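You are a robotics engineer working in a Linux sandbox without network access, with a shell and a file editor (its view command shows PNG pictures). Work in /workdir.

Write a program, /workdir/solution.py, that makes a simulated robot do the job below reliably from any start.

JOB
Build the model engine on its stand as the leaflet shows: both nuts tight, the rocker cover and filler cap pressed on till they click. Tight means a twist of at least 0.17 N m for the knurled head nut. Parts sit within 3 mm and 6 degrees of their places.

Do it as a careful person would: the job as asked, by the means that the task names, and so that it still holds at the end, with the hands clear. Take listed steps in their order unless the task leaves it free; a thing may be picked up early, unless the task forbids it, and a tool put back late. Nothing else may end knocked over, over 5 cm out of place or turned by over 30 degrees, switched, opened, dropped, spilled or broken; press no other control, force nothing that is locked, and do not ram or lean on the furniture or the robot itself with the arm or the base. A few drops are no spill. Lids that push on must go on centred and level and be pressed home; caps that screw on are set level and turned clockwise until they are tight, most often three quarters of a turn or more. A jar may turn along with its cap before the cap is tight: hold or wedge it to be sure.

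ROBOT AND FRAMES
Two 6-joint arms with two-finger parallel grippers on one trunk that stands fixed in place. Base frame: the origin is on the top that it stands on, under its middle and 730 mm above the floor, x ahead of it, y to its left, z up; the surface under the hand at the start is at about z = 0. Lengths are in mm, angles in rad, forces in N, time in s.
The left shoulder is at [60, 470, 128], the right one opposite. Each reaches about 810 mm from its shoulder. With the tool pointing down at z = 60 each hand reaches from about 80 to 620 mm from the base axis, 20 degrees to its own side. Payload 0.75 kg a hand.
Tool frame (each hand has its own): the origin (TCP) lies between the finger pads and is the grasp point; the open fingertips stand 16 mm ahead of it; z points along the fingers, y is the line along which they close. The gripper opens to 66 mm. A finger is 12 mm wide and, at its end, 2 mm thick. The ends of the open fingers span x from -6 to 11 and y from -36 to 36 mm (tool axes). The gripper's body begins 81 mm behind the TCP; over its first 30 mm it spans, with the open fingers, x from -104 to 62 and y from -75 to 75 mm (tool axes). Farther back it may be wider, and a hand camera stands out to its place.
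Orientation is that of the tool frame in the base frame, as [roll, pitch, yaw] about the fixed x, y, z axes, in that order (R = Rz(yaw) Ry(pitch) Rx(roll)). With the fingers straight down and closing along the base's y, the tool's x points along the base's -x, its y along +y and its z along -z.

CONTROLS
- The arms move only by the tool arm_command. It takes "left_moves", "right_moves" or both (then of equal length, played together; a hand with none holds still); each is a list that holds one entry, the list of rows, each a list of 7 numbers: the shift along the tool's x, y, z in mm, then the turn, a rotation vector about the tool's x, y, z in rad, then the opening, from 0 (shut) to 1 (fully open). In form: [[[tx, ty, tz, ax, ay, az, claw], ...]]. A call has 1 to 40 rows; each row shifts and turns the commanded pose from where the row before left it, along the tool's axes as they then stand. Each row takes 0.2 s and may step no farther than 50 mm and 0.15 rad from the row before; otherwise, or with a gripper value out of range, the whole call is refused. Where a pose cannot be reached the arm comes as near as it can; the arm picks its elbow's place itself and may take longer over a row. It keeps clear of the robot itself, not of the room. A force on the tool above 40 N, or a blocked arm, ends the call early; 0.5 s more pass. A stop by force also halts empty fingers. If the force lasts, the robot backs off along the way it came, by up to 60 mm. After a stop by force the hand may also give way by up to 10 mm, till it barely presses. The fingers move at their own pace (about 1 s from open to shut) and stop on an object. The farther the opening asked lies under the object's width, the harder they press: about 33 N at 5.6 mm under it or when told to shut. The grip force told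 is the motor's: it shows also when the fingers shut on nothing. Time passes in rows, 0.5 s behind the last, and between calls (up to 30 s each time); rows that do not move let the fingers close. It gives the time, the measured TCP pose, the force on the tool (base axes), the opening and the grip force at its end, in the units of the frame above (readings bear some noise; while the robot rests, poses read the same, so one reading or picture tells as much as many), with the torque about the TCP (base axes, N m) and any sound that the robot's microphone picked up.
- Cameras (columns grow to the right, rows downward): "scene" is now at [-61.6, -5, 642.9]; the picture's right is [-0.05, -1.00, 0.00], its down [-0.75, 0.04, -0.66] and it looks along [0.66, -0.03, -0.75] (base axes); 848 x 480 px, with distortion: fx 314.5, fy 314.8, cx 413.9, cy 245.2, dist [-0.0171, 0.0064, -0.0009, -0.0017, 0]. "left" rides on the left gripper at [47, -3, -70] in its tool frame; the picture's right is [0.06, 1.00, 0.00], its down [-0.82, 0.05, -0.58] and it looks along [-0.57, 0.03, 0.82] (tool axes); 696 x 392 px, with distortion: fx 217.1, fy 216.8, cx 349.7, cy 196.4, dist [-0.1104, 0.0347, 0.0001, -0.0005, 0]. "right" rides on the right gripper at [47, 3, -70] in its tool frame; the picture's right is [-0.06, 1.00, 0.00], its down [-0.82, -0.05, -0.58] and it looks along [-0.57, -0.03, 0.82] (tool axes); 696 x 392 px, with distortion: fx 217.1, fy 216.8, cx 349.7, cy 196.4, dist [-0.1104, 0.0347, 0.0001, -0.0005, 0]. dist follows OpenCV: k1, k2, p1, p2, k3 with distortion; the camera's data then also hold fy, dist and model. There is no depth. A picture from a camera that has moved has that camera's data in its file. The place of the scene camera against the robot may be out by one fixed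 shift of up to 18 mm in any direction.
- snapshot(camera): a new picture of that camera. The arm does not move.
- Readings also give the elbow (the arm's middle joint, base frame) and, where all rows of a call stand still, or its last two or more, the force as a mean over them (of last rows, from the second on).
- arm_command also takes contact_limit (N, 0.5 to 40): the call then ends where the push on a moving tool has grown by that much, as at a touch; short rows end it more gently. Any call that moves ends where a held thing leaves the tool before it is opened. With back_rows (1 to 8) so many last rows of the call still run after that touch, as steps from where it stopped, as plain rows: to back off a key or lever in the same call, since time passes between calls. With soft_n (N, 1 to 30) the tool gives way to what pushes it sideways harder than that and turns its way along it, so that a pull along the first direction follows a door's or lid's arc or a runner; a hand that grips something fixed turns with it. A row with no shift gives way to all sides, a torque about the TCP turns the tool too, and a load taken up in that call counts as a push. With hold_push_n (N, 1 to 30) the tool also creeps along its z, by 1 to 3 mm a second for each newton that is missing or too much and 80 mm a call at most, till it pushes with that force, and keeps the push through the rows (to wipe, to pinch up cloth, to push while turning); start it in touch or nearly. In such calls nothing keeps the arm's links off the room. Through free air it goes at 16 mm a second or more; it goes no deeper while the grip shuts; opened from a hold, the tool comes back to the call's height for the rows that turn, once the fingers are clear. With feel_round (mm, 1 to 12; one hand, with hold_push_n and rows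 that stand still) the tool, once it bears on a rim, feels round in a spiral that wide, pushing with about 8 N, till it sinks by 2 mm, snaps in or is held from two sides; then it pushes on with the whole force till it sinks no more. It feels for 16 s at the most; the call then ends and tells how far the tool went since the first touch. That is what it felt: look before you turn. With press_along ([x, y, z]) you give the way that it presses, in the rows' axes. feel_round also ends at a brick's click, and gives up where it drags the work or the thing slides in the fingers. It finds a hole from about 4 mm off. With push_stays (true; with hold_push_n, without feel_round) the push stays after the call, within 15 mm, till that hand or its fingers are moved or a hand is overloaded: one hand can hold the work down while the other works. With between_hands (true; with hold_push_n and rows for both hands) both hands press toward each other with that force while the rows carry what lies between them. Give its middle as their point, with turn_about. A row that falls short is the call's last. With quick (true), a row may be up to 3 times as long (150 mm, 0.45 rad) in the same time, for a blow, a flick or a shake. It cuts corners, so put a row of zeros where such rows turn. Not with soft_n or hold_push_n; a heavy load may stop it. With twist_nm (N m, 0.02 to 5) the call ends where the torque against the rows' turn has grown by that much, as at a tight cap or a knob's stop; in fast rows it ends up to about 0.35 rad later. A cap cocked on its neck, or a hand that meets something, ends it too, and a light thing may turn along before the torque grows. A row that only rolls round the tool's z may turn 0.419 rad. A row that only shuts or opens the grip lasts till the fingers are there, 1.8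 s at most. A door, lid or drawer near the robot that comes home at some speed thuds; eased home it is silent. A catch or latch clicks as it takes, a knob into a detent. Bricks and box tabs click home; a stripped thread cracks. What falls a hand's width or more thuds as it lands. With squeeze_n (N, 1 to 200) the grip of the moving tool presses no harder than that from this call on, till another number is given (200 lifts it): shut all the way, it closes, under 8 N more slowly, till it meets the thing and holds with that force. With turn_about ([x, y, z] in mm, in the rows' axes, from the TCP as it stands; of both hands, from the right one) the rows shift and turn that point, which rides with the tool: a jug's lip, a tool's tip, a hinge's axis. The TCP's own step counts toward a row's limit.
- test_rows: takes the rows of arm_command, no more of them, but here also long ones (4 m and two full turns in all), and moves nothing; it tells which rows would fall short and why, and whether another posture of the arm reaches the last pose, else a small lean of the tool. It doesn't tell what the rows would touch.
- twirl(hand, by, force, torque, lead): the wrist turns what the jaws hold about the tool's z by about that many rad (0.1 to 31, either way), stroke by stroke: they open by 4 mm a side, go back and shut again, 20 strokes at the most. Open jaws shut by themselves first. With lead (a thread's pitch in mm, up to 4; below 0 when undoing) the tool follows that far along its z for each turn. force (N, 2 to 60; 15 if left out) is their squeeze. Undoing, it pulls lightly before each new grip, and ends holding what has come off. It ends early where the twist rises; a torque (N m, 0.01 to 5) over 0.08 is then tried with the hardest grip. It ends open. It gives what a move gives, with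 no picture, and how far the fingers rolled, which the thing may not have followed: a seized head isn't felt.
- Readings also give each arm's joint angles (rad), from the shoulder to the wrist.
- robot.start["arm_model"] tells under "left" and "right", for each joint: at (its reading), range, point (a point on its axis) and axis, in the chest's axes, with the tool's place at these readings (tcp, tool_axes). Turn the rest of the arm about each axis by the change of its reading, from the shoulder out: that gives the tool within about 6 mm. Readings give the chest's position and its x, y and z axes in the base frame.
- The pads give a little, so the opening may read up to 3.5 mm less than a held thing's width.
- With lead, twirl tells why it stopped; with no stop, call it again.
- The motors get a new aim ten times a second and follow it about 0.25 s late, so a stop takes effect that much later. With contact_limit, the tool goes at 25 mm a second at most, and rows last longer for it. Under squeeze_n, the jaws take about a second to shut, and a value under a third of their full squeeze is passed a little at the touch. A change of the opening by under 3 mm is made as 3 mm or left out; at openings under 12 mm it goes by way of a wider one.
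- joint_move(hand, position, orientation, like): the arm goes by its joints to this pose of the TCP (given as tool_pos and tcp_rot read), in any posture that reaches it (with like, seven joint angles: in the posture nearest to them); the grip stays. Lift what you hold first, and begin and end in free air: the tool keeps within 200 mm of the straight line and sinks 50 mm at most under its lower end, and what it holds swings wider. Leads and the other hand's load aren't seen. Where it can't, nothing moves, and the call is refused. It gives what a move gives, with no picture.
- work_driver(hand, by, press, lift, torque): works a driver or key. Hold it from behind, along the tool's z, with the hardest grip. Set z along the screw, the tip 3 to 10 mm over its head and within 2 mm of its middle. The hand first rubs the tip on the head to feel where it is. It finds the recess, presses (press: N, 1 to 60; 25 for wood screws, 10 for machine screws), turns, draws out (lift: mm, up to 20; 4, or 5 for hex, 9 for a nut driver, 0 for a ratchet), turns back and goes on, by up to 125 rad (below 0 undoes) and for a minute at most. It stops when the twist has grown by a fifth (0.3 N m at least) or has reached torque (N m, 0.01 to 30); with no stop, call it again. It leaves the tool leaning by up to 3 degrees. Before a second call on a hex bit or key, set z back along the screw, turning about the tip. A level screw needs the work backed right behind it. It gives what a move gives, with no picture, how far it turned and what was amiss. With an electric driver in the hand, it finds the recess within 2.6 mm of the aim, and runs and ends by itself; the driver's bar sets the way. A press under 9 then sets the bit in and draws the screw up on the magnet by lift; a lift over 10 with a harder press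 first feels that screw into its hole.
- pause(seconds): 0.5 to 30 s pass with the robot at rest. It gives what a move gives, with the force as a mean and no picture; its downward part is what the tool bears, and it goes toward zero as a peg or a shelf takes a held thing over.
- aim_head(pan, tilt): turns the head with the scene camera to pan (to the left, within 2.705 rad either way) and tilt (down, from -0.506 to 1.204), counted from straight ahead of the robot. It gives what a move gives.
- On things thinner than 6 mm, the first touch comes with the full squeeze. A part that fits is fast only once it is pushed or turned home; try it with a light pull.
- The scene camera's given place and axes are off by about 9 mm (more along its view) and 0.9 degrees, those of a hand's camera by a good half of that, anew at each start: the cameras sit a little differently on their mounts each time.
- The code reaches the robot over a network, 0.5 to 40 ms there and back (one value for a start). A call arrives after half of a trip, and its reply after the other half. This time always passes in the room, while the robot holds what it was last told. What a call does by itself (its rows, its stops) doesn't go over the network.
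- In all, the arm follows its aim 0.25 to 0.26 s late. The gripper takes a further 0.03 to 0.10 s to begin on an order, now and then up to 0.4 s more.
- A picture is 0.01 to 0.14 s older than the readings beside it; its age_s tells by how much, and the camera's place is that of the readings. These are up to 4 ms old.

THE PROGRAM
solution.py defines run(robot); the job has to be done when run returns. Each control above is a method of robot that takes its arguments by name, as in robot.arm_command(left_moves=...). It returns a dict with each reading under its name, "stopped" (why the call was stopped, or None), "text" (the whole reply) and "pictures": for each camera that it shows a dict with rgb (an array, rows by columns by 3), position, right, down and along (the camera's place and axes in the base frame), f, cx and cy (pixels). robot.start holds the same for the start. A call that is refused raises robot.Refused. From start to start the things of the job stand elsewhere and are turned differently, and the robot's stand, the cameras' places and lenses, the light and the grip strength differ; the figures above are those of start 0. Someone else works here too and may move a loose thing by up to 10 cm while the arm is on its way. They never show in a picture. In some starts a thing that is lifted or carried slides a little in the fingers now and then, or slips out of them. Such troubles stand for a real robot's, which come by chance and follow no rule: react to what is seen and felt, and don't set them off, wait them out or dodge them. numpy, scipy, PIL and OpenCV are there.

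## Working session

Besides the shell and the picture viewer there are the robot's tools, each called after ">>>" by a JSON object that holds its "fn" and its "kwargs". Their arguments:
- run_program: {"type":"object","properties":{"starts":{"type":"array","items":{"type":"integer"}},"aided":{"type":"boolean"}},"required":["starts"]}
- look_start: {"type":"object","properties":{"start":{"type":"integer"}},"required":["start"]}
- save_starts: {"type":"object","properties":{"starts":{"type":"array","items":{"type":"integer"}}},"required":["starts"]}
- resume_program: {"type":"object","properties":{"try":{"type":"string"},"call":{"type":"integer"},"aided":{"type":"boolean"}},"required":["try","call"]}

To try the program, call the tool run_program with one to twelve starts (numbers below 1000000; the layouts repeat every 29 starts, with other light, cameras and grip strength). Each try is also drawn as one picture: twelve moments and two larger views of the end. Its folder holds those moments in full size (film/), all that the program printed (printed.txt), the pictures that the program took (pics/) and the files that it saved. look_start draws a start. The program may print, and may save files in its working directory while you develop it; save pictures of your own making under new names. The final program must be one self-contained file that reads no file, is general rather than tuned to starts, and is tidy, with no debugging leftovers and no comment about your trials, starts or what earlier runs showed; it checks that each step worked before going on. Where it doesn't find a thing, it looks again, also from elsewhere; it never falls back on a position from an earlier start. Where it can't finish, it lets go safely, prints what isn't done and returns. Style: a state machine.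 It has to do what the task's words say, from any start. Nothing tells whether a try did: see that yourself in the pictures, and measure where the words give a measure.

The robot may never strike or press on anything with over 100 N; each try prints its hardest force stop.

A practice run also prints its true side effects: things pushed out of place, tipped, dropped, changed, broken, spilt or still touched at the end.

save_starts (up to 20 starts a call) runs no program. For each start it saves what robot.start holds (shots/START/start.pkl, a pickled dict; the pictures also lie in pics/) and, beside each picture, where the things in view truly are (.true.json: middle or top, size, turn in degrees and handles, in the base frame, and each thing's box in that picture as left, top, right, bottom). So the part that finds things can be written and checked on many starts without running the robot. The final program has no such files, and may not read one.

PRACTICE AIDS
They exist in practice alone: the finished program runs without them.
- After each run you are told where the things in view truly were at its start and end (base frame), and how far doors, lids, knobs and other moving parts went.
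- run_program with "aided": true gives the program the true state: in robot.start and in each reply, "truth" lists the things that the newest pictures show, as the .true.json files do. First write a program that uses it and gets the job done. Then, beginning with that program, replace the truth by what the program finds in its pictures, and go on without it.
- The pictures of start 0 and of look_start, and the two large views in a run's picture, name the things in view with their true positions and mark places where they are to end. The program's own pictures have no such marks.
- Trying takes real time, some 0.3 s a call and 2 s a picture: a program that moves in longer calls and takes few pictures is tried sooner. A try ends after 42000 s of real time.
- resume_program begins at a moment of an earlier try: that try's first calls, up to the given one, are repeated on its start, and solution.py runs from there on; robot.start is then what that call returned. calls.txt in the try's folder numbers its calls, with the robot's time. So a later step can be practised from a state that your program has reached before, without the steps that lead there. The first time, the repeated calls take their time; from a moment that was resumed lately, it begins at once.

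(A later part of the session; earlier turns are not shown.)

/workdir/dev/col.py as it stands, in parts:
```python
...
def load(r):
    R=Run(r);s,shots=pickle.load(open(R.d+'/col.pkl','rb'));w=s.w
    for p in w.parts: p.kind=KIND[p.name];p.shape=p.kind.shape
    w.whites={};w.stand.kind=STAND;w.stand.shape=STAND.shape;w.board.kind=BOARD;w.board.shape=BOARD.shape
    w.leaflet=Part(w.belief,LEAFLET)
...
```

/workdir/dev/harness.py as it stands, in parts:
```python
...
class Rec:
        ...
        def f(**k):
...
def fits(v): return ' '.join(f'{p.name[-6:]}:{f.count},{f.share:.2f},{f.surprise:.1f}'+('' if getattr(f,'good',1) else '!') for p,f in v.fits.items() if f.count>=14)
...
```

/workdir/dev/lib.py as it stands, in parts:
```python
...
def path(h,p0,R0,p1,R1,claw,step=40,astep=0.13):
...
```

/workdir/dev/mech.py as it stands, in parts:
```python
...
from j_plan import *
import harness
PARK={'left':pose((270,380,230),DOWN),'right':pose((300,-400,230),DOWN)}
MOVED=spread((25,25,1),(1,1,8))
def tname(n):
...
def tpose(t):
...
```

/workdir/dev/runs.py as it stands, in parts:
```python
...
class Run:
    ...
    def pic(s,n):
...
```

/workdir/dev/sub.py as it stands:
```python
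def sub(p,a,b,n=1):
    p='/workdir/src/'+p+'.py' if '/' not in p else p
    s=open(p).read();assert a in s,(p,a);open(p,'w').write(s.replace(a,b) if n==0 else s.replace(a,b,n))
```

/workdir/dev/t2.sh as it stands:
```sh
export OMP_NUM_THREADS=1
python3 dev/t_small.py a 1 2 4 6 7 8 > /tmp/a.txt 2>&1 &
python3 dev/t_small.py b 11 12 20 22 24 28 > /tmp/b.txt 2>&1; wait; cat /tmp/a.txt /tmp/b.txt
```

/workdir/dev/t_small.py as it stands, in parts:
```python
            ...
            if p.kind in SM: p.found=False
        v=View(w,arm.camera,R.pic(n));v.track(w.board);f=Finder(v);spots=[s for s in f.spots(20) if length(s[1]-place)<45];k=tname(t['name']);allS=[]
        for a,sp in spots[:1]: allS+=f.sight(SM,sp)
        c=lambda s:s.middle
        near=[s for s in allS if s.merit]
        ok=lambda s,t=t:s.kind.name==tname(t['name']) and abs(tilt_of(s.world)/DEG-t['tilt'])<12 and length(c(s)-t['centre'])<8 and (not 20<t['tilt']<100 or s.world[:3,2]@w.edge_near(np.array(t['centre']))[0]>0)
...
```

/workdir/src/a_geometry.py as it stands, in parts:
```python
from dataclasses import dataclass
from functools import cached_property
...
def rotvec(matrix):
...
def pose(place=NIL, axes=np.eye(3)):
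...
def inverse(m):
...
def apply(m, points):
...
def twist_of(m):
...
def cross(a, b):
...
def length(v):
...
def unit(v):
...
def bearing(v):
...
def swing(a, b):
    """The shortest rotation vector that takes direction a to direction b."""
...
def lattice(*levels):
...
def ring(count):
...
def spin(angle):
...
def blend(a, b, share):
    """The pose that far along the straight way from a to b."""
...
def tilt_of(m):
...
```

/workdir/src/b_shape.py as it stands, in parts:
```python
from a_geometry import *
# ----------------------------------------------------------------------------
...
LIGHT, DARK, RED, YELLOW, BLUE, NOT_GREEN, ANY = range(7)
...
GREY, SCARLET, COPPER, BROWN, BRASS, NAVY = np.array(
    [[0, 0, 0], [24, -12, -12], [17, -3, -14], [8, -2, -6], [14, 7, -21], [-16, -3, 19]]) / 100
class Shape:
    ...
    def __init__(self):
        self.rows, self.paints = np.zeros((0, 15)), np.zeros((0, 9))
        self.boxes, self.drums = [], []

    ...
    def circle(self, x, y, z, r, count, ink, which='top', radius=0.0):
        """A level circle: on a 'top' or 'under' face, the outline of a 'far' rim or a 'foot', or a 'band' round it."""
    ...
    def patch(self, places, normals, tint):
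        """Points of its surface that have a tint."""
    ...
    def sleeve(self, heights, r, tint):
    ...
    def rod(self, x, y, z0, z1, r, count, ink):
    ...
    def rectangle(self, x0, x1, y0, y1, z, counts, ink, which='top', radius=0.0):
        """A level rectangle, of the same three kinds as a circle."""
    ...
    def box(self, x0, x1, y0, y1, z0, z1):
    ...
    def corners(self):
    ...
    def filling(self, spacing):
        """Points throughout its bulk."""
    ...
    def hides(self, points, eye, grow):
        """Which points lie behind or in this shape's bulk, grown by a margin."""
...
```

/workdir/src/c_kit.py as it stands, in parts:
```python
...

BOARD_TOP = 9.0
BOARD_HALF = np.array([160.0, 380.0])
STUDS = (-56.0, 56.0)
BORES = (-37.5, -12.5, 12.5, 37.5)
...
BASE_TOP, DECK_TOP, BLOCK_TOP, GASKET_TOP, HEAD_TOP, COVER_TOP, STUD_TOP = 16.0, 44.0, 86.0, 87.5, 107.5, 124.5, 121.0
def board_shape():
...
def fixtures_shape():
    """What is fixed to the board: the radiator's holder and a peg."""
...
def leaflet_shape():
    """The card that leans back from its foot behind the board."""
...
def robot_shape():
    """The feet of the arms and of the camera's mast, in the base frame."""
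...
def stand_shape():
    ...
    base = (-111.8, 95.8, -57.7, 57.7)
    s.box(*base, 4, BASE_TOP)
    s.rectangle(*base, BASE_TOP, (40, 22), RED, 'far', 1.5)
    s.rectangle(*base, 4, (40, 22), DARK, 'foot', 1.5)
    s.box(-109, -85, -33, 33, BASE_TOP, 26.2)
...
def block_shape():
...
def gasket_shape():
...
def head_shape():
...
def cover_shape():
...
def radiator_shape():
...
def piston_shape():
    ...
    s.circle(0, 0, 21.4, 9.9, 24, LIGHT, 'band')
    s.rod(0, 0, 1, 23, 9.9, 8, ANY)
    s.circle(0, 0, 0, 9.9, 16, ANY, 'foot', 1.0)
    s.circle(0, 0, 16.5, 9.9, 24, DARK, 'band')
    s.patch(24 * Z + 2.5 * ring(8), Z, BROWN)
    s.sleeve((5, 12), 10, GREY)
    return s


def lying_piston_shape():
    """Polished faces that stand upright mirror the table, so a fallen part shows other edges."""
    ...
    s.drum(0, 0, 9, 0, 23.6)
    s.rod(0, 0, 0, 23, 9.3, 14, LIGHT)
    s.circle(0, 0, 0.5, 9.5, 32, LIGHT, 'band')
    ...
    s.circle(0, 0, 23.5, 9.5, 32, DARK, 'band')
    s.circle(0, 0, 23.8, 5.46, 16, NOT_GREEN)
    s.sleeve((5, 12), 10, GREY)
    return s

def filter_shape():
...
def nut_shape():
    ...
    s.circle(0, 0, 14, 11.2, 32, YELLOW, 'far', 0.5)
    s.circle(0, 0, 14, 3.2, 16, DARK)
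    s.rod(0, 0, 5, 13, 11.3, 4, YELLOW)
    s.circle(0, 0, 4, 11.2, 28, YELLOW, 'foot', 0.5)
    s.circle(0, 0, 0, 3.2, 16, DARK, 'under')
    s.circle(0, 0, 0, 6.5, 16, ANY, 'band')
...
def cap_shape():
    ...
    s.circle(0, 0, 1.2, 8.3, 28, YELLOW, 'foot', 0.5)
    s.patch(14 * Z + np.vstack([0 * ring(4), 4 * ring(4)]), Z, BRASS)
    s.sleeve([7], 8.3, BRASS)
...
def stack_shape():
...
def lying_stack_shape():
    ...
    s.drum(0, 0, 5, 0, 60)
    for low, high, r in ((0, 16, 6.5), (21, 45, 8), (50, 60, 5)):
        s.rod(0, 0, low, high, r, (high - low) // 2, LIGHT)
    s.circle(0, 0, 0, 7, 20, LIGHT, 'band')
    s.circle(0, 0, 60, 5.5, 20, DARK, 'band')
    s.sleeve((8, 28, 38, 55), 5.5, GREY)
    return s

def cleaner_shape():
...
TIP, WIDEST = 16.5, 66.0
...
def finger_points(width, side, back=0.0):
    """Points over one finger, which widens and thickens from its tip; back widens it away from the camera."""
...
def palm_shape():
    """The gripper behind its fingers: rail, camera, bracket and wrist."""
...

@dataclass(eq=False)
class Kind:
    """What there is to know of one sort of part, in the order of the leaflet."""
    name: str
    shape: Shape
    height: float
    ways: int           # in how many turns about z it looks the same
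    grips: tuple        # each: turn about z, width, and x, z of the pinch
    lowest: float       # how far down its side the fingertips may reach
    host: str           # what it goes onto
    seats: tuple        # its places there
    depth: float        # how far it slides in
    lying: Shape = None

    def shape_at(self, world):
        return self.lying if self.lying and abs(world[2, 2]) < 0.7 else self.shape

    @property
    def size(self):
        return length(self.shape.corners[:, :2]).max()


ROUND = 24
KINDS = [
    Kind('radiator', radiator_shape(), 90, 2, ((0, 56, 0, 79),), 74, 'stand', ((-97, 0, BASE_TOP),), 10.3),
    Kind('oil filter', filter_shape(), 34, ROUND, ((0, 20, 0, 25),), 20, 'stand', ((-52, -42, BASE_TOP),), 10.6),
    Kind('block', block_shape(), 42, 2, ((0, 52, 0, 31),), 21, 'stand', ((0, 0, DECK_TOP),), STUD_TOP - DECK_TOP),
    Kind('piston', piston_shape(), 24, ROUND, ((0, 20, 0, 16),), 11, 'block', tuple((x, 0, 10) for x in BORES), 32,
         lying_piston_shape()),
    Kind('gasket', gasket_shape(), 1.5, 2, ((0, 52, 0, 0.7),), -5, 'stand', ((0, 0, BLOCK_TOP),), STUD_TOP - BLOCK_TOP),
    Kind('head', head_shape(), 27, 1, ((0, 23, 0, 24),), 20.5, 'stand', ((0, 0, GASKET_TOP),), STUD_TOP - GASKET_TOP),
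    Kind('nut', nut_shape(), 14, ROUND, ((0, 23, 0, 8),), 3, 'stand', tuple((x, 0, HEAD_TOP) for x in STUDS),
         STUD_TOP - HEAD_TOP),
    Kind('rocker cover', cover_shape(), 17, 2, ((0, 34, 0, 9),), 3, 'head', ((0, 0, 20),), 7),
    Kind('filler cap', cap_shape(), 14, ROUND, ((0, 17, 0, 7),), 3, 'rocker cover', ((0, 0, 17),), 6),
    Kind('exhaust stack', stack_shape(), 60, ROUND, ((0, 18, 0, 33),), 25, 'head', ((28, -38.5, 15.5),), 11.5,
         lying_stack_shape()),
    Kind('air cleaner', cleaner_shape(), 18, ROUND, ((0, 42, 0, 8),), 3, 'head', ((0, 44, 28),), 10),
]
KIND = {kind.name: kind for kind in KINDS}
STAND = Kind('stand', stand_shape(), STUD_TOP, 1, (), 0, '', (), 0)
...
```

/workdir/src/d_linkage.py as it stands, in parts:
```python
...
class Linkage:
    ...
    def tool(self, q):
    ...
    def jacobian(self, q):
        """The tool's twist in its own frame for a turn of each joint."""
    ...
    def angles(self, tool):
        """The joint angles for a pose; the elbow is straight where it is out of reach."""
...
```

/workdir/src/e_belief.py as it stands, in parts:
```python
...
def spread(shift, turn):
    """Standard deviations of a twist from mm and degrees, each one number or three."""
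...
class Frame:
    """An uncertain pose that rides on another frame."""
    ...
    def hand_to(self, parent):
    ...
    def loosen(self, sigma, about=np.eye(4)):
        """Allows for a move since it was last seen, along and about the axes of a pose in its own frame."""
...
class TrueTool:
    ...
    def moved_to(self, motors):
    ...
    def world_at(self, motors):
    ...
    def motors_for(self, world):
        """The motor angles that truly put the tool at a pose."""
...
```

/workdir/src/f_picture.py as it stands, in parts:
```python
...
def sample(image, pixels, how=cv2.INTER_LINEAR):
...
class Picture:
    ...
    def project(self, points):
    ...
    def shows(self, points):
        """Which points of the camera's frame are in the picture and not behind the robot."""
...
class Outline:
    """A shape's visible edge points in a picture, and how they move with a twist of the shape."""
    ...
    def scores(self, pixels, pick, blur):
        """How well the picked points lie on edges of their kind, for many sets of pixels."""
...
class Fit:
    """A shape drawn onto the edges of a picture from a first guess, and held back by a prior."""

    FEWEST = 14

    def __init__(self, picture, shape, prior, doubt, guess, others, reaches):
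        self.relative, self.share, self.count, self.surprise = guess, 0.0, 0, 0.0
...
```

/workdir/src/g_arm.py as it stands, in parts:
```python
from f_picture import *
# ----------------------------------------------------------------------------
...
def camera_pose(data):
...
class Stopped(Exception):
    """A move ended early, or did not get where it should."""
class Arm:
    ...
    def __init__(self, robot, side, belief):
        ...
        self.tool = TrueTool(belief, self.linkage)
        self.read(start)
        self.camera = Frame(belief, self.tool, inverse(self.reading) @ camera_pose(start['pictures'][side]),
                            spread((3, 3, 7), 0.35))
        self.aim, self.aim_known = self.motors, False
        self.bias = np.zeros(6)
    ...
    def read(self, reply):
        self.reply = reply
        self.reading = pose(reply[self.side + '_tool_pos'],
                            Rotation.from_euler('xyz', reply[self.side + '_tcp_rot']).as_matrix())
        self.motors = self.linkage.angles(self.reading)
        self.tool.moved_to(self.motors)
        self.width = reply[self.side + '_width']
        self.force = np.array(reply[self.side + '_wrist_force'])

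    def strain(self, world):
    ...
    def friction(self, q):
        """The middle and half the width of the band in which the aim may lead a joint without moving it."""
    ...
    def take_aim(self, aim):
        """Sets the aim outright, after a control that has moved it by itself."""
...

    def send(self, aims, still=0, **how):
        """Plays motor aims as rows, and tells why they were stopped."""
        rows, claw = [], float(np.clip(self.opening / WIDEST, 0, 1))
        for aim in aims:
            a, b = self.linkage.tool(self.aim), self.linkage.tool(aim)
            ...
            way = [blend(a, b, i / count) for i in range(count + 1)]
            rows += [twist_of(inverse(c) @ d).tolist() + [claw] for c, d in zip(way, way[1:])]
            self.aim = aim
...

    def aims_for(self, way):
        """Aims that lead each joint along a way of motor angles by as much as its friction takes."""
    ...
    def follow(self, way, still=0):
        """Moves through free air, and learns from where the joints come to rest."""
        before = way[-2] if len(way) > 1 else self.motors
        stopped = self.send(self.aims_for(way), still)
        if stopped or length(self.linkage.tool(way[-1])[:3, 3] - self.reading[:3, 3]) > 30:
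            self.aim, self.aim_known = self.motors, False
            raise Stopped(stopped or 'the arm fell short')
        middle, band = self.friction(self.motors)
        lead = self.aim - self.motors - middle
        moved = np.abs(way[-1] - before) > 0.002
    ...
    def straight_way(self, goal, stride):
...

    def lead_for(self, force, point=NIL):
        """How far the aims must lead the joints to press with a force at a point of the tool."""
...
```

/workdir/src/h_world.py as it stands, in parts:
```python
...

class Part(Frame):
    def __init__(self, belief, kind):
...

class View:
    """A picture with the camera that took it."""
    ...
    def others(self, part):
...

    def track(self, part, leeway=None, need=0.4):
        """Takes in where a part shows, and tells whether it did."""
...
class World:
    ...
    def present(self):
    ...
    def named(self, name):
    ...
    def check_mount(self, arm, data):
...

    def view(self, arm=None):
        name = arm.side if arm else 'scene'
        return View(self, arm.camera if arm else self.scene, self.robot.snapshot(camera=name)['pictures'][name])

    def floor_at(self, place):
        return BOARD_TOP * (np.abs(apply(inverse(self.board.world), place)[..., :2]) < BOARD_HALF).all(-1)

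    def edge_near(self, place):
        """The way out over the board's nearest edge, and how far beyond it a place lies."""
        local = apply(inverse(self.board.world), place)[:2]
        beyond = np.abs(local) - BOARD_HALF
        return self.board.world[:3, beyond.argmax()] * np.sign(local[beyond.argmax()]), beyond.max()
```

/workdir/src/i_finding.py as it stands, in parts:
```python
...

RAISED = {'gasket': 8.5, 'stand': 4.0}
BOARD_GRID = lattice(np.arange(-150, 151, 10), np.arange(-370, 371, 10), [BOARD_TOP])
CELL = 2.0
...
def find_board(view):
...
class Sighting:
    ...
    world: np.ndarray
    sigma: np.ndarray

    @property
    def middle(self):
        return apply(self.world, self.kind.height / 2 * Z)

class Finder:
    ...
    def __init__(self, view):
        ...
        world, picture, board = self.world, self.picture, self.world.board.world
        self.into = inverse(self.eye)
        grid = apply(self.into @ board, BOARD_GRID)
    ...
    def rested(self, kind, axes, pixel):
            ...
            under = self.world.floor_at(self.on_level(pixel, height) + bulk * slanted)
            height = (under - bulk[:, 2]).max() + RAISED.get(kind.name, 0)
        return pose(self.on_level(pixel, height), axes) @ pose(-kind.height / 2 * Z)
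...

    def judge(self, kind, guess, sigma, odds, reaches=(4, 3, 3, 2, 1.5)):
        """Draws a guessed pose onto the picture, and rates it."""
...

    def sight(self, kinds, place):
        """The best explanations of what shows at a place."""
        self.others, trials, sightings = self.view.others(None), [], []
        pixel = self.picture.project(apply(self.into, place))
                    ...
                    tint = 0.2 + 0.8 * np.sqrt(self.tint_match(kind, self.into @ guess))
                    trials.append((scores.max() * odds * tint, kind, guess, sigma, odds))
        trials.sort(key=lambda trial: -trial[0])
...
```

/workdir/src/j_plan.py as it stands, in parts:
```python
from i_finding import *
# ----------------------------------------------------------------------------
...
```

```bash
cd /workdir; python3 - <<'E'
import sys;sys.path[:0]=['dev']
from sub import sub
# --- shape / kit
sub('b_shape',"self.boxes, self.drums = [], []","self.boxes, self.drums, self.ribs = [], [], None")
sub('c_kit','''    s.circle(0, 0, 23.8, 5.46, 16, NOT_GREEN)
    s.sleeve((5, 12), 10, GREY)
''','''    s.sleeve((5, 12), 10, GREY)
    s.ribs = np.arange(15.5, 21.5, 0.5)
''')
sub('c_kit',"s.rod(0, 0, 0, 23, 9.3, 14, LIGHT)","s.rod(0, 0, 0, 23, 9.15, 14, LIGHT)")
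sub('c_kit',"(21, 45, 8), (50, 60, 5)","(21, 45, 7.3), (50, 60, 4.6)")
sub('c_kit','''    s.circle(0, 0, 60, 5.5, 20, DARK, 'band')
    s.sleeve((8, 28, 38, 55), 5.5, GREY)
''','''    s.circle(0, 0, 60, 5, 20, DARK, 'band')
    s.sleeve((8, 28, 38, 55), 5.5, GREY)
    s.ribs = np.r_[16:21:0.5, 45:50:0.5]
''')
sub('c_kit',"s.rod(0, 0, 1, 23, 9.9, 8, ANY)","s.rod(0, 0, 1, 23, 9.7, 6, ANY)")
sub('c_kit',"s.circle(0, 0, 16.5, 9.9, 24, DARK, 'band')","s.circle(0, 0, 15.8, 9.9, 16, DARK, 'band')")
sub('c_kit',"s.circle(0, 0, 4, 11.2, 28, YELLOW, 'foot', 0.5)","s.circle(0, 0, 4.4, 11.2, 28, YELLOW, 'foot', 0.5)")
sub('c_kit',"14, 3.2, 16, DARK)","14, 3.0, 16, DARK)")
sub('c_kit',"0, 3.2, 16, DARK, 'under')","0, 3.0, 16, DARK, 'under')")
sub('c_kit',"    s.patch(14 * Z + np.vstack","    s.circle(0, 0, 0, 4.3, 16, DARK, 'under')\n    s.patch(14 * Z + np.vstack")
s=open('src/c_kit.py').read()
a=s.index('@dataclass(eq=False)')
s=s[:a]+'''@dataclass(eq=False)
class Kind:
    """What there is to know of one sort of part."""
    name: str
    shape: Shape
    height: float
    ways: int               # in how many turns about z it looks the same
    width: float = 0        # between the fingers
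    pinch: float = 0        # the height at which they take it
    lowest: float = 0       # how far down its side their tips may reach
    host: str = ''          # what it goes onto
    seats: tuple = ()       # its places there
    depth: float = 0        # how far it slides in
    rest: float = 0         # how far over its seat it is let go
    clicks: bool = False
    squeeze: float = 200
    lying: Shape = None

    @cached_property
    def size(self):
        return length(self.shape.corners[:, :2]).max()

    def shape_at(self, world):
        return self.lying if self.lying and abs(world[2, 2]) < 0.7 else self.shape

    @cached_property
    def alike(self):
        return [spin(2 * np.pi * i / self.ways) for i in range(self.ways)]

    def most_like(self, world, model):
        """Of the poses that look the same as a given one, the nearest to a model."""
        if self.ways == ROUND:
            return pose(world[:3, 3], rot(swing(model[:3, 2], world[:3, 2])) @ model[:3, :3])
        return max((world @ turn for turn in self.alike), key=lambda m: m[:3, 0] @ model[:3, 0])


def on_studs(height, xs=(0,)):
    return dict(host='stand', seats=tuple((x, 0, height) for x in xs), depth=STUD_TOP - height)


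ROUND = 24
KINDS = [  # in the order of the leaflet
    Kind('radiator', radiator_shape(), 90, 2, 56, 79, 74, 'stand', ((-97, 0, BASE_TOP),), 10.3),
    Kind('oil filter', filter_shape(), 34, ROUND, 20, 25, 20, 'stand', ((-52, -42, BASE_TOP),), 10.6),
    Kind('block', block_shape(), 42, 2, 52, 31, 21, **on_studs(DECK_TOP)),
    Kind('piston', piston_shape(), 24, ROUND, 20, 16, 11, 'block', tuple((x, 0, 10) for x in BORES), 32, rest=22,
         lying=lying_piston_shape()),
    Kind('gasket', gasket_shape(), 1.5, 2, 52, 0.7, -5, **on_studs(BLOCK_TOP), rest=5, squeeze=12),
    Kind('head', head_shape(), 27, 1, 23, 24, 20.5, **on_studs(GASKET_TOP)),
    Kind('nut', nut_shape(), 14, ROUND, 23, 9, 3, **on_studs(HEAD_TOP, STUDS), rest=5.5),
    Kind('rocker cover', cover_shape(), 17, 2, 34, 9, 3, 'head', ((0, 0, 20),), 7, clicks=True),
    Kind('filler cap', cap_shape(), 14, ROUND, 17, 7, 3, 'rocker cover', ((0, 0, 17),), 6, clicks=True),
    Kind('exhaust stack', stack_shape(), 60, ROUND, 18, 33, 25, 'head', ((28, -38.5, 15.5),), 11.5,
         lying=lying_stack_shape()),
    Kind('air cleaner', cleaner_shape(), 18, ROUND, 41, 8, 3, 'head', ((0, 44, 28),), 10),
]
STAND = Kind('stand', stand_shape(), 60, 1, 52, 42, 36)
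BOARD = Kind('board', board_shape(), BOARD_TOP, 2)
LEAFLET = Kind('leaflet', leaflet_shape(), 256, 1)
PALM, FIXTURES, ROBOT = palm_shape(), fixtures_shape(), robot_shape()
'''
open('src/c_kit.py','w').write(s)
# --- arm
sub('g_arm','''        self.read(start)
        self.camera = Frame(belief, self.tool, inverse(self.reading) @ camera_pose(start['pictures'][side]),
                            spread((3, 3, 7), 0.35))
''','''        self.heard = ''
        self.read(start)
        self.mount = inverse(self.reading) @ camera_pose(start['pictures'][side])
        self.camera = Frame(belief, self.tool, self.mount, spread((3, 3, 7), 0.35))
''')
sub('g_arm','''        self.reading = pose(reply[self.side + '_tool_pos'],
                            Rotation.from_euler('xyz', reply[self.side + '_tcp_rot']).as_matrix())
        self.motors = self.linkage.angles(self.reading)
        self.tool.moved_to(self.motors)
        self.width = reply[self.side + '_width']
        self.force = np.array(reply[self.side + '_wrist_force'])
''','''        self.stands_at(pose(reply[self.side + '_tool_pos'],
                            Rotation.from_euler('xyz', reply[self.side + '_tcp_rot']).as_matrix()))
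        self.width = reply[self.side + '_width']
        self.force, self.moment = (np.array(reply[self.side + name]) for name in ('_wrist_force', '_moment'))
        self.heard += str(reply.get('heard') or '')

    def stands_at(self, reading):
        self.reading, self.motors = reading, self.linkage.angles(reading)
        self.tool.moved_to(self.motors)
''')
sub('g_arm','''    def send(self, aims, still=0, **how):
        """Plays motor aims as rows, and tells why they were stopped."""
        rows, claw = [], float(np.clip(self.opening / WIDEST, 0, 1))
''','''    @property
    def claw(self):
        return float(np.clip(self.opening / WIDEST, 0, 1))

    def play(self, rows, **how):
        """Runs rows, and tells why they were stopped."""
        for first in range(0, len(rows), 40):
            self.read(self.robot.arm_command(**{self.side + '_moves': [rows[first:first + 40]]}, **how))
            if self.reply['stopped']:
                self.aim, self.aim_known = self.motors, False
                break
        return self.reply['stopped']

    def rows_to(self, aims):
        rows = []
''')
s=open('src/g_arm.py').read()
a=s.index("            rows += [twist_of(inverse(c)");b=s.index('    def aims_for')
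s=s[:a]+'''            rows += [twist_of(inverse(c) @ d).tolist() + [self.claw] for c, d in zip(way, way[1:])]
            self.aim = aim
        return rows

    def send(self, aims, still=0):
        if self.play(self.rows_to(aims + aims[-1:] * still)):
            raise Stopped(self.reply['stopped'])

'''+s[b:]
a=s.index("        stopped = self.send(self.aims_for(way), still)");b=s.index('        middle, band = self.friction(self.motors)\n        lead = self.aim')
s=s[:a]+'''        self.send(self.aims_for(way), still)
        if length(self.linkage.tool(way[-1])[:3, 3] - self.reading[:3, 3]) > 30:
            self.aim, self.aim_known = self.motors, False
            raise Stopped('the arm fell short')
'''+s[b:]
a=s.index('    def lead_for')
s=s[:a]+'''    def come_down(self, goal):
        """Comes to a pose afresh from above, as friction does not let the joints make a small step."""
        self.follow([self.tool.motors_for(pose(height * Z) @ goal) for height in (10, 10, 5, 2, 0)])

    def creep(self, goal, stride=4.0):
        """Moves towards a pose as far as what it touches lets it."""
        self.send(self.aims_for(self.straight_way(goal, stride)), 1)

    def press(self, force, point):
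        """Leads the joints by as much as it takes to press with a force at a point of the tool."""
        slack, = self.aims_for([self.motors])
        force = self.tool.world[:3, :3].T @ force
        lead = self.linkage.jacobian(self.motors).T @ np.r_[force, cross(point, force)] / self.STIFFNESS
        self.send([(self.aim + slack + lead) / 2, slack + lead], 2)

    def jaws(self, opening, squeeze=200):
        """Lets the arm go slack, and then moves the fingers."""
        rows = self.rows_to(self.aims_for([self.motors]))
        self.opening = opening
        if self.play(rows + [[0.0] * 6 + [self.claw]], squeeze_n=squeeze):
            raise Stopped(self.reply['stopped'])

    def roll(self, angle, **how):
        """Turns the hand about its own axis to an angle of the last joint, and tells why it was stopped."""
        self.aims_for([])
        by = float(angle - self.aim[5])
        count = int(abs(by) / 0.41) + 1
        self.aim = np.r_[self.aim[:5], angle]
        return self.play([[0.0] * 5 + [by / count, self.claw]] * count, **how)
'''
open('src/g_arm.py','w').write(s)
# --- world
s=open('src/h_world.py').read()
a=s.index('class Part(');b=s.index('class View')
s=s[:a]+'''NUDGED, SHIFTED = spread((3, 3, 0.3), (0.2, 0.2, 2)), spread((30, 30, 0.5), (0.3, 0.3, 10))


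class Part(Frame):
    def __init__(self, belief, kind):
        super().__init__(belief)
        self.kind, self.name = kind, kind.name
        self.found = self.mounted = False

    @property
    def shape(self):
        return self.kind.shape_at(self.world)

    @property
    def middle(self):
        return apply(self.world, self.kind.height / 2 * Z)

    @property
    def held(self):
        return isinstance(self.parent, TrueTool)


'''+s[b:]
a=s.index('    def view(self');b=s.index('    def floor_at')
s=s[:a]+'''    def view(self, arm=None):
        name = arm.side if arm else 'scene'
        data = self.robot.snapshot(camera=name)['pictures'][name]
        if arm:
            arm.stands_at(camera_pose(data) @ inverse(arm.mount))
        return View(self, arm.camera if arm else self.scene, data)

    def look(self, arm, *focus):
        """Takes a picture, and takes in the parts in focus, each with its leeway, and then the large ones nearby."""
        view = self.view(arm)
        for part, leeway in focus:
            view.track(part, leeway)
        for part in self.present():
            near = arm is None or length(part.middle - view.camera.world[:3, 3]) < 300
            if near and part.kind.ways != ROUND and not part.held and part not in view.fits:
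                view.track(part, None, 0.5)
        return view

'''+s[b:]
s=s.replace('''    def track(self, part''','''    def shows(self, part):
        return part in self.fits and self.fits[part].good

    def track(self, part''')
open('src/h_world.py','w').write(s)
sub('f_picture','    FEWEST = 14\n','    FEWEST = 14\n    good = False\n')
# --- finder
sub('i_finding',"RAISED = {'gasket': 8.5, 'stand': 4.0}","GASKET_RISERS = 8.5")
sub('i_finding',"height = (under - bulk[:, 2]).max() + RAISED.get(kind.name, 0)","height = (under - bulk[:, 2]).max() + {'gasket': GASKET_RISERS, 'stand': FEET}.get(kind.name, 0)")
sub('c_kit',"BOARD_TOP = 9.0","BOARD_TOP, FEET = 9.0, 4.0")
sub('c_kit',"s.box(*base, 4, BASE_TOP)","s.box(*base, FEET, BASE_TOP)");sub('c_kit',"s.rectangle(*base, 4,","s.rectangle(*base, FEET,")
sub('i_finding','''    sigma: np.ndarray

''','''    sigma: np.ndarray
    odds: float
    span: float = 0.0   # how many pixels of edge it explains

''')
s=open('src/i_finding.py').read()
a=s.index('    def judge(');b=s.index('    def sight(')
s=s[:a]+'''    def rib_match(self, kind, ribs, relative):
        """Tells the ends of a lying part apart: 1 where the shade changes more at its ribs than at the other end."""
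        if ribs is None:
            return 1.0
        facing = 6.5 * apply(spin(bearing(inverse(relative)[:3, 3])), ring(18)[np.arange(-2, 3)])
        low, high = (sample(self.picture.rgb, self.picture.project(apply(relative, facing + heights[:, None, None] * Z)))
                     for heights in np.r_[ribs, kind.height - ribs] + [[-0.8], [0.8]])
        here, there = np.abs(high - low).reshape(2, -1).mean(1) + 2
        return min(1.0, here / there)

    def judge(self, guess, turning=10):
        """Draws a guessed sighting onto the picture, turning it by about so many degrees at most, and rates it."""
        kind, start = guess.kind, self.into @ guess.world
        shape = kind.shape_at(guess.world)
        doubt = np.diag(np.minimum(np.hypot(guess.sigma, spread(2, 0.7)), spread(5, turning)) ** 2)
        fit = Fit(self.picture, shape, start, doubt, start, self.others, (4, 3, 3, 2, 1.5))
        if not fit.share:
            return replace(guess, merit=0.0, span=0.0)
        whole = fit.count / max(len(Outline(self.picture, shape, fit.relative, ()).points), fit.count)
        looks = self.tint_match(kind, fit.relative) * self.rib_match(kind, shape.ribs, fit.relative)
        turn = rotvec(start[:3, :3].T @ fit.relative[:3, :3]) * (guess.sigma[3:] > 3 * DEG)
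        middle = self.picture.project(apply(fit.relative, kind.height / 2 * Z))
        gaps = np.minimum(length(np.diff(fit.outline.pixels, axis=0)), 2.5 * fit.outline.scale[1:])
        found = replace(guess, merit=fit.share * guess.odds * np.sqrt(looks * whole), span=gaps @ fit.hits[1:],
                       world=self.rested(kind, guess.world[:3, :3] @ rot(turn), middle))
        found.fit, found.info = fit, (fit.share, looks, whole, found.span)  # DEBUG
        return found

'''+s[b:]
a=s.index("                    trials.append((scores")
s=s[:a]+'''                    trials.append(Sighting(scores.max() * odds * tint, kind, guess, sigma, odds))
        trials.sort(key=lambda trial: -trial.merit)
        for kind in kinds:
            sightings += [self.judge(trial) for trial in [trial for trial in trials if trial.kind is kind][:6]
                          if trial.merit > max(0.6 * trials[0].merit, 0.15)]
        return sightings


def ranked(sightings):
    """The best first, where those that explain less of the picture than others count for less."""
    most = max([sighting.span for sighting in sightings], default=0) + 1e-6
    return sorted((replace(sighting, merit=sighting.merit * np.sqrt(sighting.span / most)) for sighting in sightings),
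                  key=lambda sighting: -sighting.merit)
'''
s=s.replace("self.others, trials, sightings = self.view.others(None), [], []","trials, sightings = [], []").replace("self.into = inverse(self.eye)","self.into, self.others = inverse(self.eye), view.others(None)")
open('src/i_finding.py','w').write(s)
sub('a_geometry','import dataclass','import dataclass, replace')
# dev
sub('dev/mech.py',"import harness\n","import harness\nKIND={k.name:k for k in KINDS}\n")
sub('dev/col.py',";p.shape=p.kind.shape","");sub('dev/col.py',"w.stand.shape=STAND.shape;","");sub('dev/col.py',";w.board.shape=BOARD.shape","")
sub('dev/t_small.py',"spots=[s for s in f.spots(20) if length(s[1]-place)<45]","spots=sorted([s for s in f.spots(20) if length(s[1]-place)<25],key=lambda s:length(s[1]-place))+[(0,place)]")
sub('dev/t_small.py',"near=[s for s in allS if s.merit]","""near=[s for s in allS if s.merit];most=max([s.span for s in near],default=1)
        for s in near: s.merit*=np.sqrt(s.span/most)
        near.sort(key=lambda s:-s.merit)""")
E
bash dev/t2.sh | sed 's/  */ /g'
```

```text
1 31 piston T 90 0.61 | ok piston T90 b93 m0.57 [ 0.64 0.85 1. 82.56] e1.9 | other piston T90 b-6 m0.28 [ 0.42 0.9 1. 51.87] e8.8 
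1 33 piston T 90 0.35 | ok piston T90 b93 m0.54 [ 0.6 0.84 1. 85.66] e2.5 | other piston T90 b-87 m0.35 [ 0.49 0.84 1. 65.43] e9.4 
1 35 piston T 90 0.57 | ok piston T90 b89 m0.64 [ 0.71 0.84 1. 87.53] e2.5 | other piston T90 b-5 m0.48 [ 0.62 0.87 1. 76.27] e7.5 
1 37 piston T 90 0.6 | ok piston T90 b88 m0.50 [ 0.64 0.62 1. 82.13] e3.3 | other piston T90 b-92 m0.17 [ 0.61 0.1 1. 79.24] e3.3 
2 52 nut T 180 0.45 | ok nut T180 b0 m0.61 [ 0.7 0.93 0.98 86.49] e2.3 | other nut T0 b0 m0.46 [ 0.59 0.92 1. 56.7 ] e1.9 
2 54 nut T 180 0.55 | ok nut T180 b0 m0.27 [ 0.43 0.73 0.98 52.74] e1.7 | other nut T90 b-100 m0.58 [ 0.69 0.72 1. 80.85] e4.7 <<<<
4 52 leaner T 25 0 | ok leaner T24 b-87 m0.58 [ 0.71 0.79 1. 150.37] e2.1 | other leaner T0 b0 m0.21 [ 0.34 0.84 1. 67.67] e9.8 
4 54 leaner T 25 0.24 | ok leaner T25 b-91 m0.61 [ 0.72 0.94 1. 102.06] e2.2 | other leaner T47 b-85 m0.56 [ 0.77 0.94 0.72 103.78] e5.5 
6 31 piston T 90 0.49 | ok piston T90 b91 m0.54 [ 0.6 0.85 1. 76.69] e1.3 | other piston T90 b-89 m0.25 [ 0.56 0.28 1. 68.71] e1.4 
6 33 piston T 90 0.28 | ok piston T90 b90 m0.62 [ 0.67 0.9 1. 93.4 ] e1.0 | other piston T90 b-91 m0.36 [ 0.5 0.9 1. 68.27] e7.2 
6 35 piston T 90 0.28 | ok piston T90 b-1 m0.63 [ 0.67 0.91 1. 91.18] e1.5 | other piston T90 b-105 m0.29 [ 0.46 0.91 1. 51.31] e3.9 
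6 37 piston T 90 0.41 | ok piston T90 b-2 m0.47 [ 0.64 0.55 1. 87.98] e1.8 | other piston T90 b97 m0.24 [ 0.5 0.43 1. 64.1 ] e5.8 
6 46 nut T 0 0.43 | ok nut T0 b0 m0.44 [ 0.54 0.81 1. 69.37] e1.7 | other stack T0 b0 m0.29 [ 0.34 0.73 1. 84.66] e29.0 
7 31 piston T 0 0 | ok piston T0 b0 m0.22 [ 0.86 0.45 0.19 30.72] e1.3 | other stack T90 b-1 m0.25 [ 0.6 0.47 0.47 40.6 ] e21.4 <<<<
7 38 filter T 90 0.45 | ok filter T90 b-179 m0.92 [ 0.95 0.98 1. 143.87] e0.3 | other None 
7 41 filter T 90 0.64 | ok filter T90 b-180 m0.80 [ 0.82 0.99 1. 130.78] e1.7 | other None 
8 35 filter T 90 0.33 | ok filter T90 b13 m0.74 [ 0.77 0.95 1. 102.7 ] e1.5 | other None 
8 37 filter T 90 0.34 | ok filter T90 b12 m0.78 [ 0.81 0.96 1. 109.64] e1.7 | other None 
88.67256331443787 {'piston': array([0.22, 0.59, 0.66]), 'oil filter': array([0.74, 0.75, 0.76]), 'rocker cover': array([0.82, 0.85, 0.89]), 'air cleaner': array([0.58, 0.61, 0.69]), 'nut': array([0.27, 0.58, 0.75]), 'exhaust stack': array([0.56, 0.58, 0.59]), 'filler cap': array([0.83, 0.84, 0.87])}
11 31 piston T 90 0.52 | ok piston T90 b81 m0.66 [ 0.83 0.67 1. 105.12] e2.2 | other piston T90 b-13 m0.35 [ 0.6 0.61 1. 74.88] e4.1 
11 33 piston T 90 0.45 | ok piston T90 b79 m0.52 [ 0.66 0.65 1. 93.2 ] e2.4 | other piston T90 b-178 m0.30 [ 0.51 0.66 1. 62.3 ] e2.8 
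11 43 nut T 0 0.43 | ok nut T0 b0 m0.80 [ 0.84 0.93 1. 97.29] e1.1 | other er cap T37 b151 m0.75 [ 0.91 0.92 1. 85.35] e3.8 
11 54 cover T 12 0.4 | ok cover T13 b-101 m0.76 [ 0.83 0.99 1. 238.6 ] e3.9 | other cover T0 b0 m0.56 [ 0.65 0.99 1. 182.5 ] e10.8 
11 56 cover T 12 0.35 | ok cover T14 b-85 m0.63 [ 0.73 0.99 0.87 210.69] e3.7 | other cover T0 b0 m0.49 [ 0.55 0.99 1. 166.89] e11.6 
12 40 piston T 90 0.36 | ok piston T90 b-178 m0.67 [ 0.71 0.91 1. 91.18] e0.8 | other piston T90 b83 m0.31 [ 0.5 0.74 1. 61.19] e5.8 
12 42 piston T 90 0.37 | ok piston T90 b177 m0.50 [ 0.6 0.71 1. 82.38] e1.6 | other piston T90 b0 m0.17 [ 0.37 0.46 1. 46.01] e0.5 
12 54 leaner T 25 0 | ok leaner T26 b-88 m0.61 [ 0.71 0.85 1. 151.53] e2.6 | other leaner T0 b0 m0.22 [ 0.36 0.89 1. 67.08] e10.6 
12 56 leaner T 25 0.49 | ok leaner T26 b-92 m0.80 [ 0.89 0.94 1. 132.77] e3.1 | other leaner T38 b-92 m0.62 [ 0.7 0.94 1. 127.89] e4.2 
20 31 piston T 0 0.59 | ok piston T0 b0 m0.45 [ 0.77 0.34 1. 147.88] e0.9 | other piston T180 b0 m0.21 [ 0.45 0.64 1. 62.46] e8.6 
20 46 stack T 90 0.2 | ok stack T90 b-178 m0.45 [ 0.49 0.9 1. 61.3 ] e1.0 | other stack T90 b2 m0.19 [ 0.38 0.4 1. 50.81] e3.5 
20 48 stack T 90 0.2 | ok stack T90 b-179 m0.49 [ 0.53 0.89 0.99 69.75] e2.5 | other stack T90 b1 m0.31 [ 0.48 0.59 1. 63.36] e0.6 
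22 46 nut T 54 0.33 | ok nut T58 b-174 m0.51 [ 0.73 0.96 0.66 66.41] e3.9 | other nut T36 b-179 m0.43 [ 0.56 0.7 1. 73.8 ] e5.1 
22 48 nut T 54 0.3 | ok nut T50 b-171 m0.57 [ 0.65 0.91 1. 79.15] e5.0 | other nut T90 b169 m0.51 [ 0.58 0.96 1. 66.38] e3.7 
24 42 nut T 0 0.47 | ok nut T0 b0 m0.54 [ 0.64 0.92 1. 68.5 ] e1.0 | other nut T90 b-141 m0.53 [ 0.63 0.91 1. 89.08] e5.4 
24 52 er cap T 38 0.41 | ok er cap T30 b-88 m0.85 [ 0.96 0.96 0.97 68.46] e1.2 | other er cap T24 b-101 m0.87 [ 0.95 0.96 1. 71.13] e2.6 <<<<
24 54 er cap T 38 0.37 | ok None | other er cap T90 b-85 m0.66 [ 0.67 1. 1. 46.82] e2.3 <<<<
28 33 piston T 90 0.56 | ok piston T90 b100 m0.69 [ 0.74 0.92 1. 88.01] e1.1 | other piston T90 b-80 m0.33 [ 0.7 0.3 1. 84.06] e1.2 
28 35 piston T 90 0.3 | ok piston T90 b101 m0.52 [ 0.57 0.87 1. 78.82] e1.4 | other piston T90 b-164 m0.34 [ 0.48 0.92 1. 55.86] e4.4 
79.807302236557 {'piston': array([0.45, 0.56, 0.69]), 'oil filter': array([0.68, 0.73, 0.74]), 'nut': array([0.51, 0.59, 0.75]), 'exhaust stack': array([0.45, 0.49, 0.6 ]), 'filler cap': array([0.83, 0.84, 0.85]), 'air cleaner': array([0.55, 0.61, 0.7 ]), 'rocker cover': array([0.63, 0.77, 0.81])}
```

```bash
cd /workdir; python3 - <<'E'
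import sys;sys.path[:0]=['dev']
from sub import sub
sub('i_finding','return min(1.0, here / there)','return min(1.0, here / (1.6 * there))')
E
cat > src/j_plan.py <<'E'
from i_finding import *
# ----------------------------------------------------------------------------
# Room for the hand, and ways through the air
# ----------------------------------------------------------------------------

PALM_POINTS = PALM.filling(14)
PARKED = {'left': pose((270, 380, 230), DOWN), 'right': pose((300, -400, 230), DOWN)}


@cache
def hand_points(width):
    return np.vstack([finger_points(width, -1, 3), finger_points(width, 1, 3), PALM_POINTS])


class Relief:
    """The height of everything on the table, in cells of 1 mm, widened by several margins."""

    CORNER, CELLS = np.array([-100.0, -700.0]), (850, 1400)
    MARGINS = (1, 3, 7, 14)
    CLUTTER = lattice((250, 400), (-700, 700), [150])

    def __init__(self, world, without=None):
        board = [lattice(*np.outer(BOARD_HALF, (-1, 1)), [BOARD_TOP]), self.CLUTTER] + FIXTURES.pieces()
        pieces = [apply(world.board.world, corners) for corners in board] + ROBOT.pieces()
        pieces += [apply(part.world, corners) for part in world.present() + [world.leaflet] if part is not without
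                   for corners in part.kind.shape.pieces()]
        heights = np.zeros(self.CELLS, np.int16)
        for corners in sorted(pieces, key=lambda corners: corners[:, 2].max()):
            hull = cv2.convexHull((corners[:, 1::-1] - self.CORNER[::-1]).round().astype(np.int32))
            cv2.fillConvexPoly(heights, hull, round(corners[:, 2].max()))
        self.maps = [cv2.dilate(heights, cv2.getStructuringElement(cv2.MORPH_ELLIPSE, (2 * m + 1,) * 2))
                     for m in self.MARGINS]

    def cells(self, points):
        cells = np.clip((points[..., :2] - self.CORNER + 0.5).astype(int), 0, np.array(self.CELLS) - 1)
        return cells[..., 0], cells[..., 1]

    def room(self, points, shyness=1.0):
        """The widest margin that the points keep; shyness is the share of it that they need below them too."""
        cells = self.cells(points)
        for margin, heights in zip(self.MARGINS[::-1], self.maps[::-1]):
            if (points[..., 2] - shyness * margin > heights[cells] - 0.6).all():
                return margin
        return 0

    def clearance(self, points):
        """How far points lie from the nearest thing that stands on the board or the table."""
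        return cv2.distanceTransform((self.maps[0] <= BOARD_TOP).astype(np.uint8), cv2.DIST_L2, 5)[self.cells(points)]


def awkwardness(arm, relief, tool, rise, points):
    """A cost for working at a pose and coming to it from above; infinite where that can't be done."""
    if tool[2, 2] > -0.6 or abs(tool[2, 1]) > 0.35:
        return np.inf
    strain = arm.strain(pose(rise * Z) @ tool)
    if strain > 1:
        return np.inf
    strain = max(strain, arm.strain(tool))
    room = relief.room(apply(tool, points) + 3 * Z, np.clip((TIP - points[:, 2] - 8) / 40, 0, 1))
    if strain > 1 or not room:
        return np.inf
    return 2 * strain ** 2 + 3 / room + 0.1 * abs(arm.tool.motors_for(tool)[5]) + 3 * abs(tool[2, 1])


def lifted(arm, tool, height=0):
    """The pose raised to a height, and drawn in towards the shoulder as far as it takes to reach it."""
    tool = pose(max(height - tool[2, 3], 0) * Z) @ tool
    wrist = apply(tool, -arm.linkage.links[2] * Z) - arm.linkage.shoulder
    beyond = length(wrist[:2]) - np.sqrt(max((arm.WRIST_REACH - 0.5) ** 2 - wrist[2] ** 2, 0))
    return pose(-max(beyond, 0) * unit(wrist * (1, 1, 0))) @ tool


def air_way(arm, relief, goal, points):
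    """Motor angles that go up as far as needed, across and down to the goal."""
    here, best = arm.tool.world, None
    for height in np.arange(min(here[2, 3], goal[2, 3]), 330, 25):
        up, over = lifted(arm, here, height), lifted(arm, goal, height)
        shares = np.linspace(0, 1, 6)
        rise = [arm.tool.motors_for(blend(here, up, s)) for s in shares]
        fall = [arm.tool.motors_for(blend(over, goal, s)) for s in shares]
        way = np.vstack([rise[:-1], np.linspace(rise[-1], fall[0], 50), fall[1:]])
        tools = np.array([arm.tool.world_at(q) for q in way])
        rooms = [relief.room(apply(tool, points)) for tool in tools[5:-5]]
        cost = np.mean(1 / (np.array(rooms) + 0.01)) + height / 5000
        if best is None or cost < best[0]:
            best = cost, way, tools
        if min(rooms) == relief.MARGINS[-1]:
            break
    _, way, tools = best
    steps = np.array([twist_of(inverse(a) @ b) for a, b in zip(tools, tools[1:])])
    rows = np.r_[0, np.cumsum(np.maximum(length(steps[:, :3]) / 40, length(steps[:, 3:]) / 0.13) + 1e-6)]
    ticks = np.arange(int(rows[-1]) + 3)
    ticks = np.cumsum(np.minimum(np.minimum(ticks + 1, ticks[::-1] + 0.4), 2.4))
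    return np.array([np.interp(ticks / ticks[-1] * rows[-1], rows, q) for q in way.T]).T


def fly(world, arm, goal):
    """Takes a hand, with what it holds, through the air to a pose."""
    held = next((part for part in world.present() if part.parent is arm.tool), None)
    points = hand_points(round(max(arm.width, arm.opening)))
    if held:
        points = np.vstack([points, apply(held.local, held.kind.shape.filling(10))])
    arm.follow(air_way(arm, Relief(world, held), goal, points), 1)


def park(world, but=None):
    for arm in world.arms:
        if arm is not but and length((arm.tool.world - PARKED[arm.side])[:3, 3]) > 45:
            fly(world, arm, PARKED[arm.side])


def viewpoint(world, place, lowest=85, unlike=(), subject=None):
    """An arm and a pose from which its camera sees a place from close by, and not from where it was seen before."""
    options, relief = [], Relief(world)
    screens = [(part.kind.shape, inverse(part.world)) for part in world.present()
               if part is not subject and length(part.middle - place) < 160]
    around = place + 12 * ring(6)
    for arm in world.arms:
        for turn, lean, height in lattice((0, -50, 50, -100, 100, -140, 140), (0, 20, 35), lowest + np.r_[0, 30, 80]):
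            axes = rot(bearing(place - arm.linkage.shoulder) * Z) @ rot(-lean * DEG * Y) @ rot(turn * DEG * Z) @ DOWN
            tool = lifted(arm, pose(place + height * Z - axes @ (-0.15 * height, 0, height) * (1, 1, 0), axes))
            eye = (tool @ arm.camera.local)[:3, 3]
            cost = awkwardness(arm, relief, tool, 0, hand_points(WIDEST) + 15 * Z) + length(eye - place) / 50
            cost += lean / 60 + length((tool - arm.tool.world)[:3, 3]) / 700 + abs(turn) / 300
            cost += sum(3 * shape.hides(apply(into, around), apply(into, eye), 0).mean() for shape, into in screens)
            cost += sum(5 * max(0.7 - length(unit(eye - place) - unit(old - place)), 0) for old in unlike)
            options.append((cost, arm, tool))
    cost, arm, tool = min(options, key=lambda option: option[0])
    return (arm, tool) if cost < np.inf else (None, None)


def visit(world, place, *focus, **how):
    """Looks at a place with a hand's camera; gives nothing where none can get there."""
    arm, tool = viewpoint(world, place, **how)
    if arm:
        park(world, arm)
        arm.opening = WIDEST
        fly(world, arm, tool)
        return world.look(arm, *focus)


# ----------------------------------------------------------------------------
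# Planning how to take a part and where to put it
# ----------------------------------------------------------------------------


@dataclass(eq=False)
class Grasp:
    tool: np.ndarray    # the tool's pose in the part's frame
    cost: float


def grasps_of(kind, leans):
    """The hand leans about the line of closing; beyond 30 degrees it takes a part by the very tips."""
    grasps = []
    for lean in np.multiply(leans, DEG):
        depth = (kind.pinch - kind.lowest - 5 * abs(np.sin(lean))) / np.cos(lean) if abs(lean) < 31 * DEG else 5.0
        tool = pose(kind.pinch * Z, DOWN @ rot(lean * Y)) @ pose((-2.5, 0, depth - TIP))
        grasps.append(Grasp(tool, 3 * abs(lean)))
    return grasps


def opening_for(kind):
    return min(kind.width + (10 if kind.name == 'head' else 14), WIDEST)


@dataclass
class Move:
    """A part's way from one pose to another in one grip."""
    cost: float = np.inf
    arm: Arm = None
    grasp: Grasp = None
    start: np.ndarray = None
    goal: np.ndarray = None
    mounts: bool = False


def cheapest(moves):
    return min(moves, key=lambda move: move.cost, default=Move())


class Planner:
    def __init__(self, world, part, seat):
        self.world, self.part, self.kind, self.seat = world, part, part.kind, seat
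        self.relief = Relief(world, part)
        self.grasps = grasps_of(part.kind, (0, 10, -10, 20, -20, 30, -30))

    def easiest(self, arm, grasp, choices, opening, rise):
        """Of some poses of the part, each with a cost of its own, the easiest in a grasp."""
        best = np.inf, None
        for cost, place in choices:
            if cost + 0.25 < best[0]:
                cost += awkwardness(arm, self.relief, place @ grasp.tool, rise, hand_points(opening))
                best = (cost, place) if cost < best[0] else best
        return best

    def takings(self, start, grasps):
        """The ways to pick the part up from a pose."""
        if self.kind.ways == ROUND and abs(start[2, 2]) < 0.99:
            start = start @ spin(bearing(start[2]))
        choices = [(0, start @ turn) for turn in self.kind.alike]
        for arm, grasp in product(self.world.arms, grasps):
            cost, place = self.easiest(arm, grasp, choices, opening_for(self.kind), 40)
            if cost < np.inf:
                yield Move(cost, arm, grasp, place)

    @cached_property
    def mountings(self):
        kind = self.kind
        choices = [(0, self.seat @ pose(kind.rest * Z) @ turn) for turn in kind.alike]
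        return {(arm, grasp): self.easiest(arm, grasp, choices, kind.width + 7, kind.depth - kind.rest + 13)
                for arm, grasp in product(self.world.arms, self.grasps)}

    def direct(self, start):
        moves = []
        for move in self.takings(start, self.grasps):
            cost, goal = self.mountings[move.arm, move.grasp]
            moves.append(replace(move, cost=move.cost + cost + move.grasp.cost, goal=goal, mounts=True))
        return cheapest(moves)

    def free_places(self):
        places = apply(self.world.board.world, BOARD_GRID)
        to_edge = (BOARD_HALF - np.abs(BOARD_GRID[:, :2])).min(1)
        room, chosen = np.minimum(self.relief.clearance(places), to_edge + 10) - self.kind.size, []
        while len(chosen) < 8 and room.max() > 28:
            chosen.append(places[room.argmax()])
            room[length(places - chosen[-1]) < 75] = 0
        return chosen

    def resting(self, place, tilt):
        """The part's poses at a place, with a tilt, for all headings."""
        axes = rot(tilt * Y)
        tilted = pose(-(self.kind.shape.corners @ axes.T)[:, 2].min() * Z - axes[0, 2] * self.kind.pinch * X, axes)
        return [pose(place) @ spin(heading * DEG) @ tilted for heading in range(0, 360, 15)]

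    def set_down(self, takings, choices):
        choices, best = sorted(choices, key=lambda choice: choice[0]), Move()
        for move in takings:
            if move.cost < best.cost:
                cost, goal = self.easiest(move.arm, move.grasp, choices, opening_for(self.kind), 40)
                if goal is not None:
                    cost += sum(4 * (1 + (end @ move.grasp.tool)[2, 2]) for end in (move.start, goal))
                    best = cheapest([best, replace(move, cost=move.cost + cost, goal=goal)])
        return best

    def detour(self):
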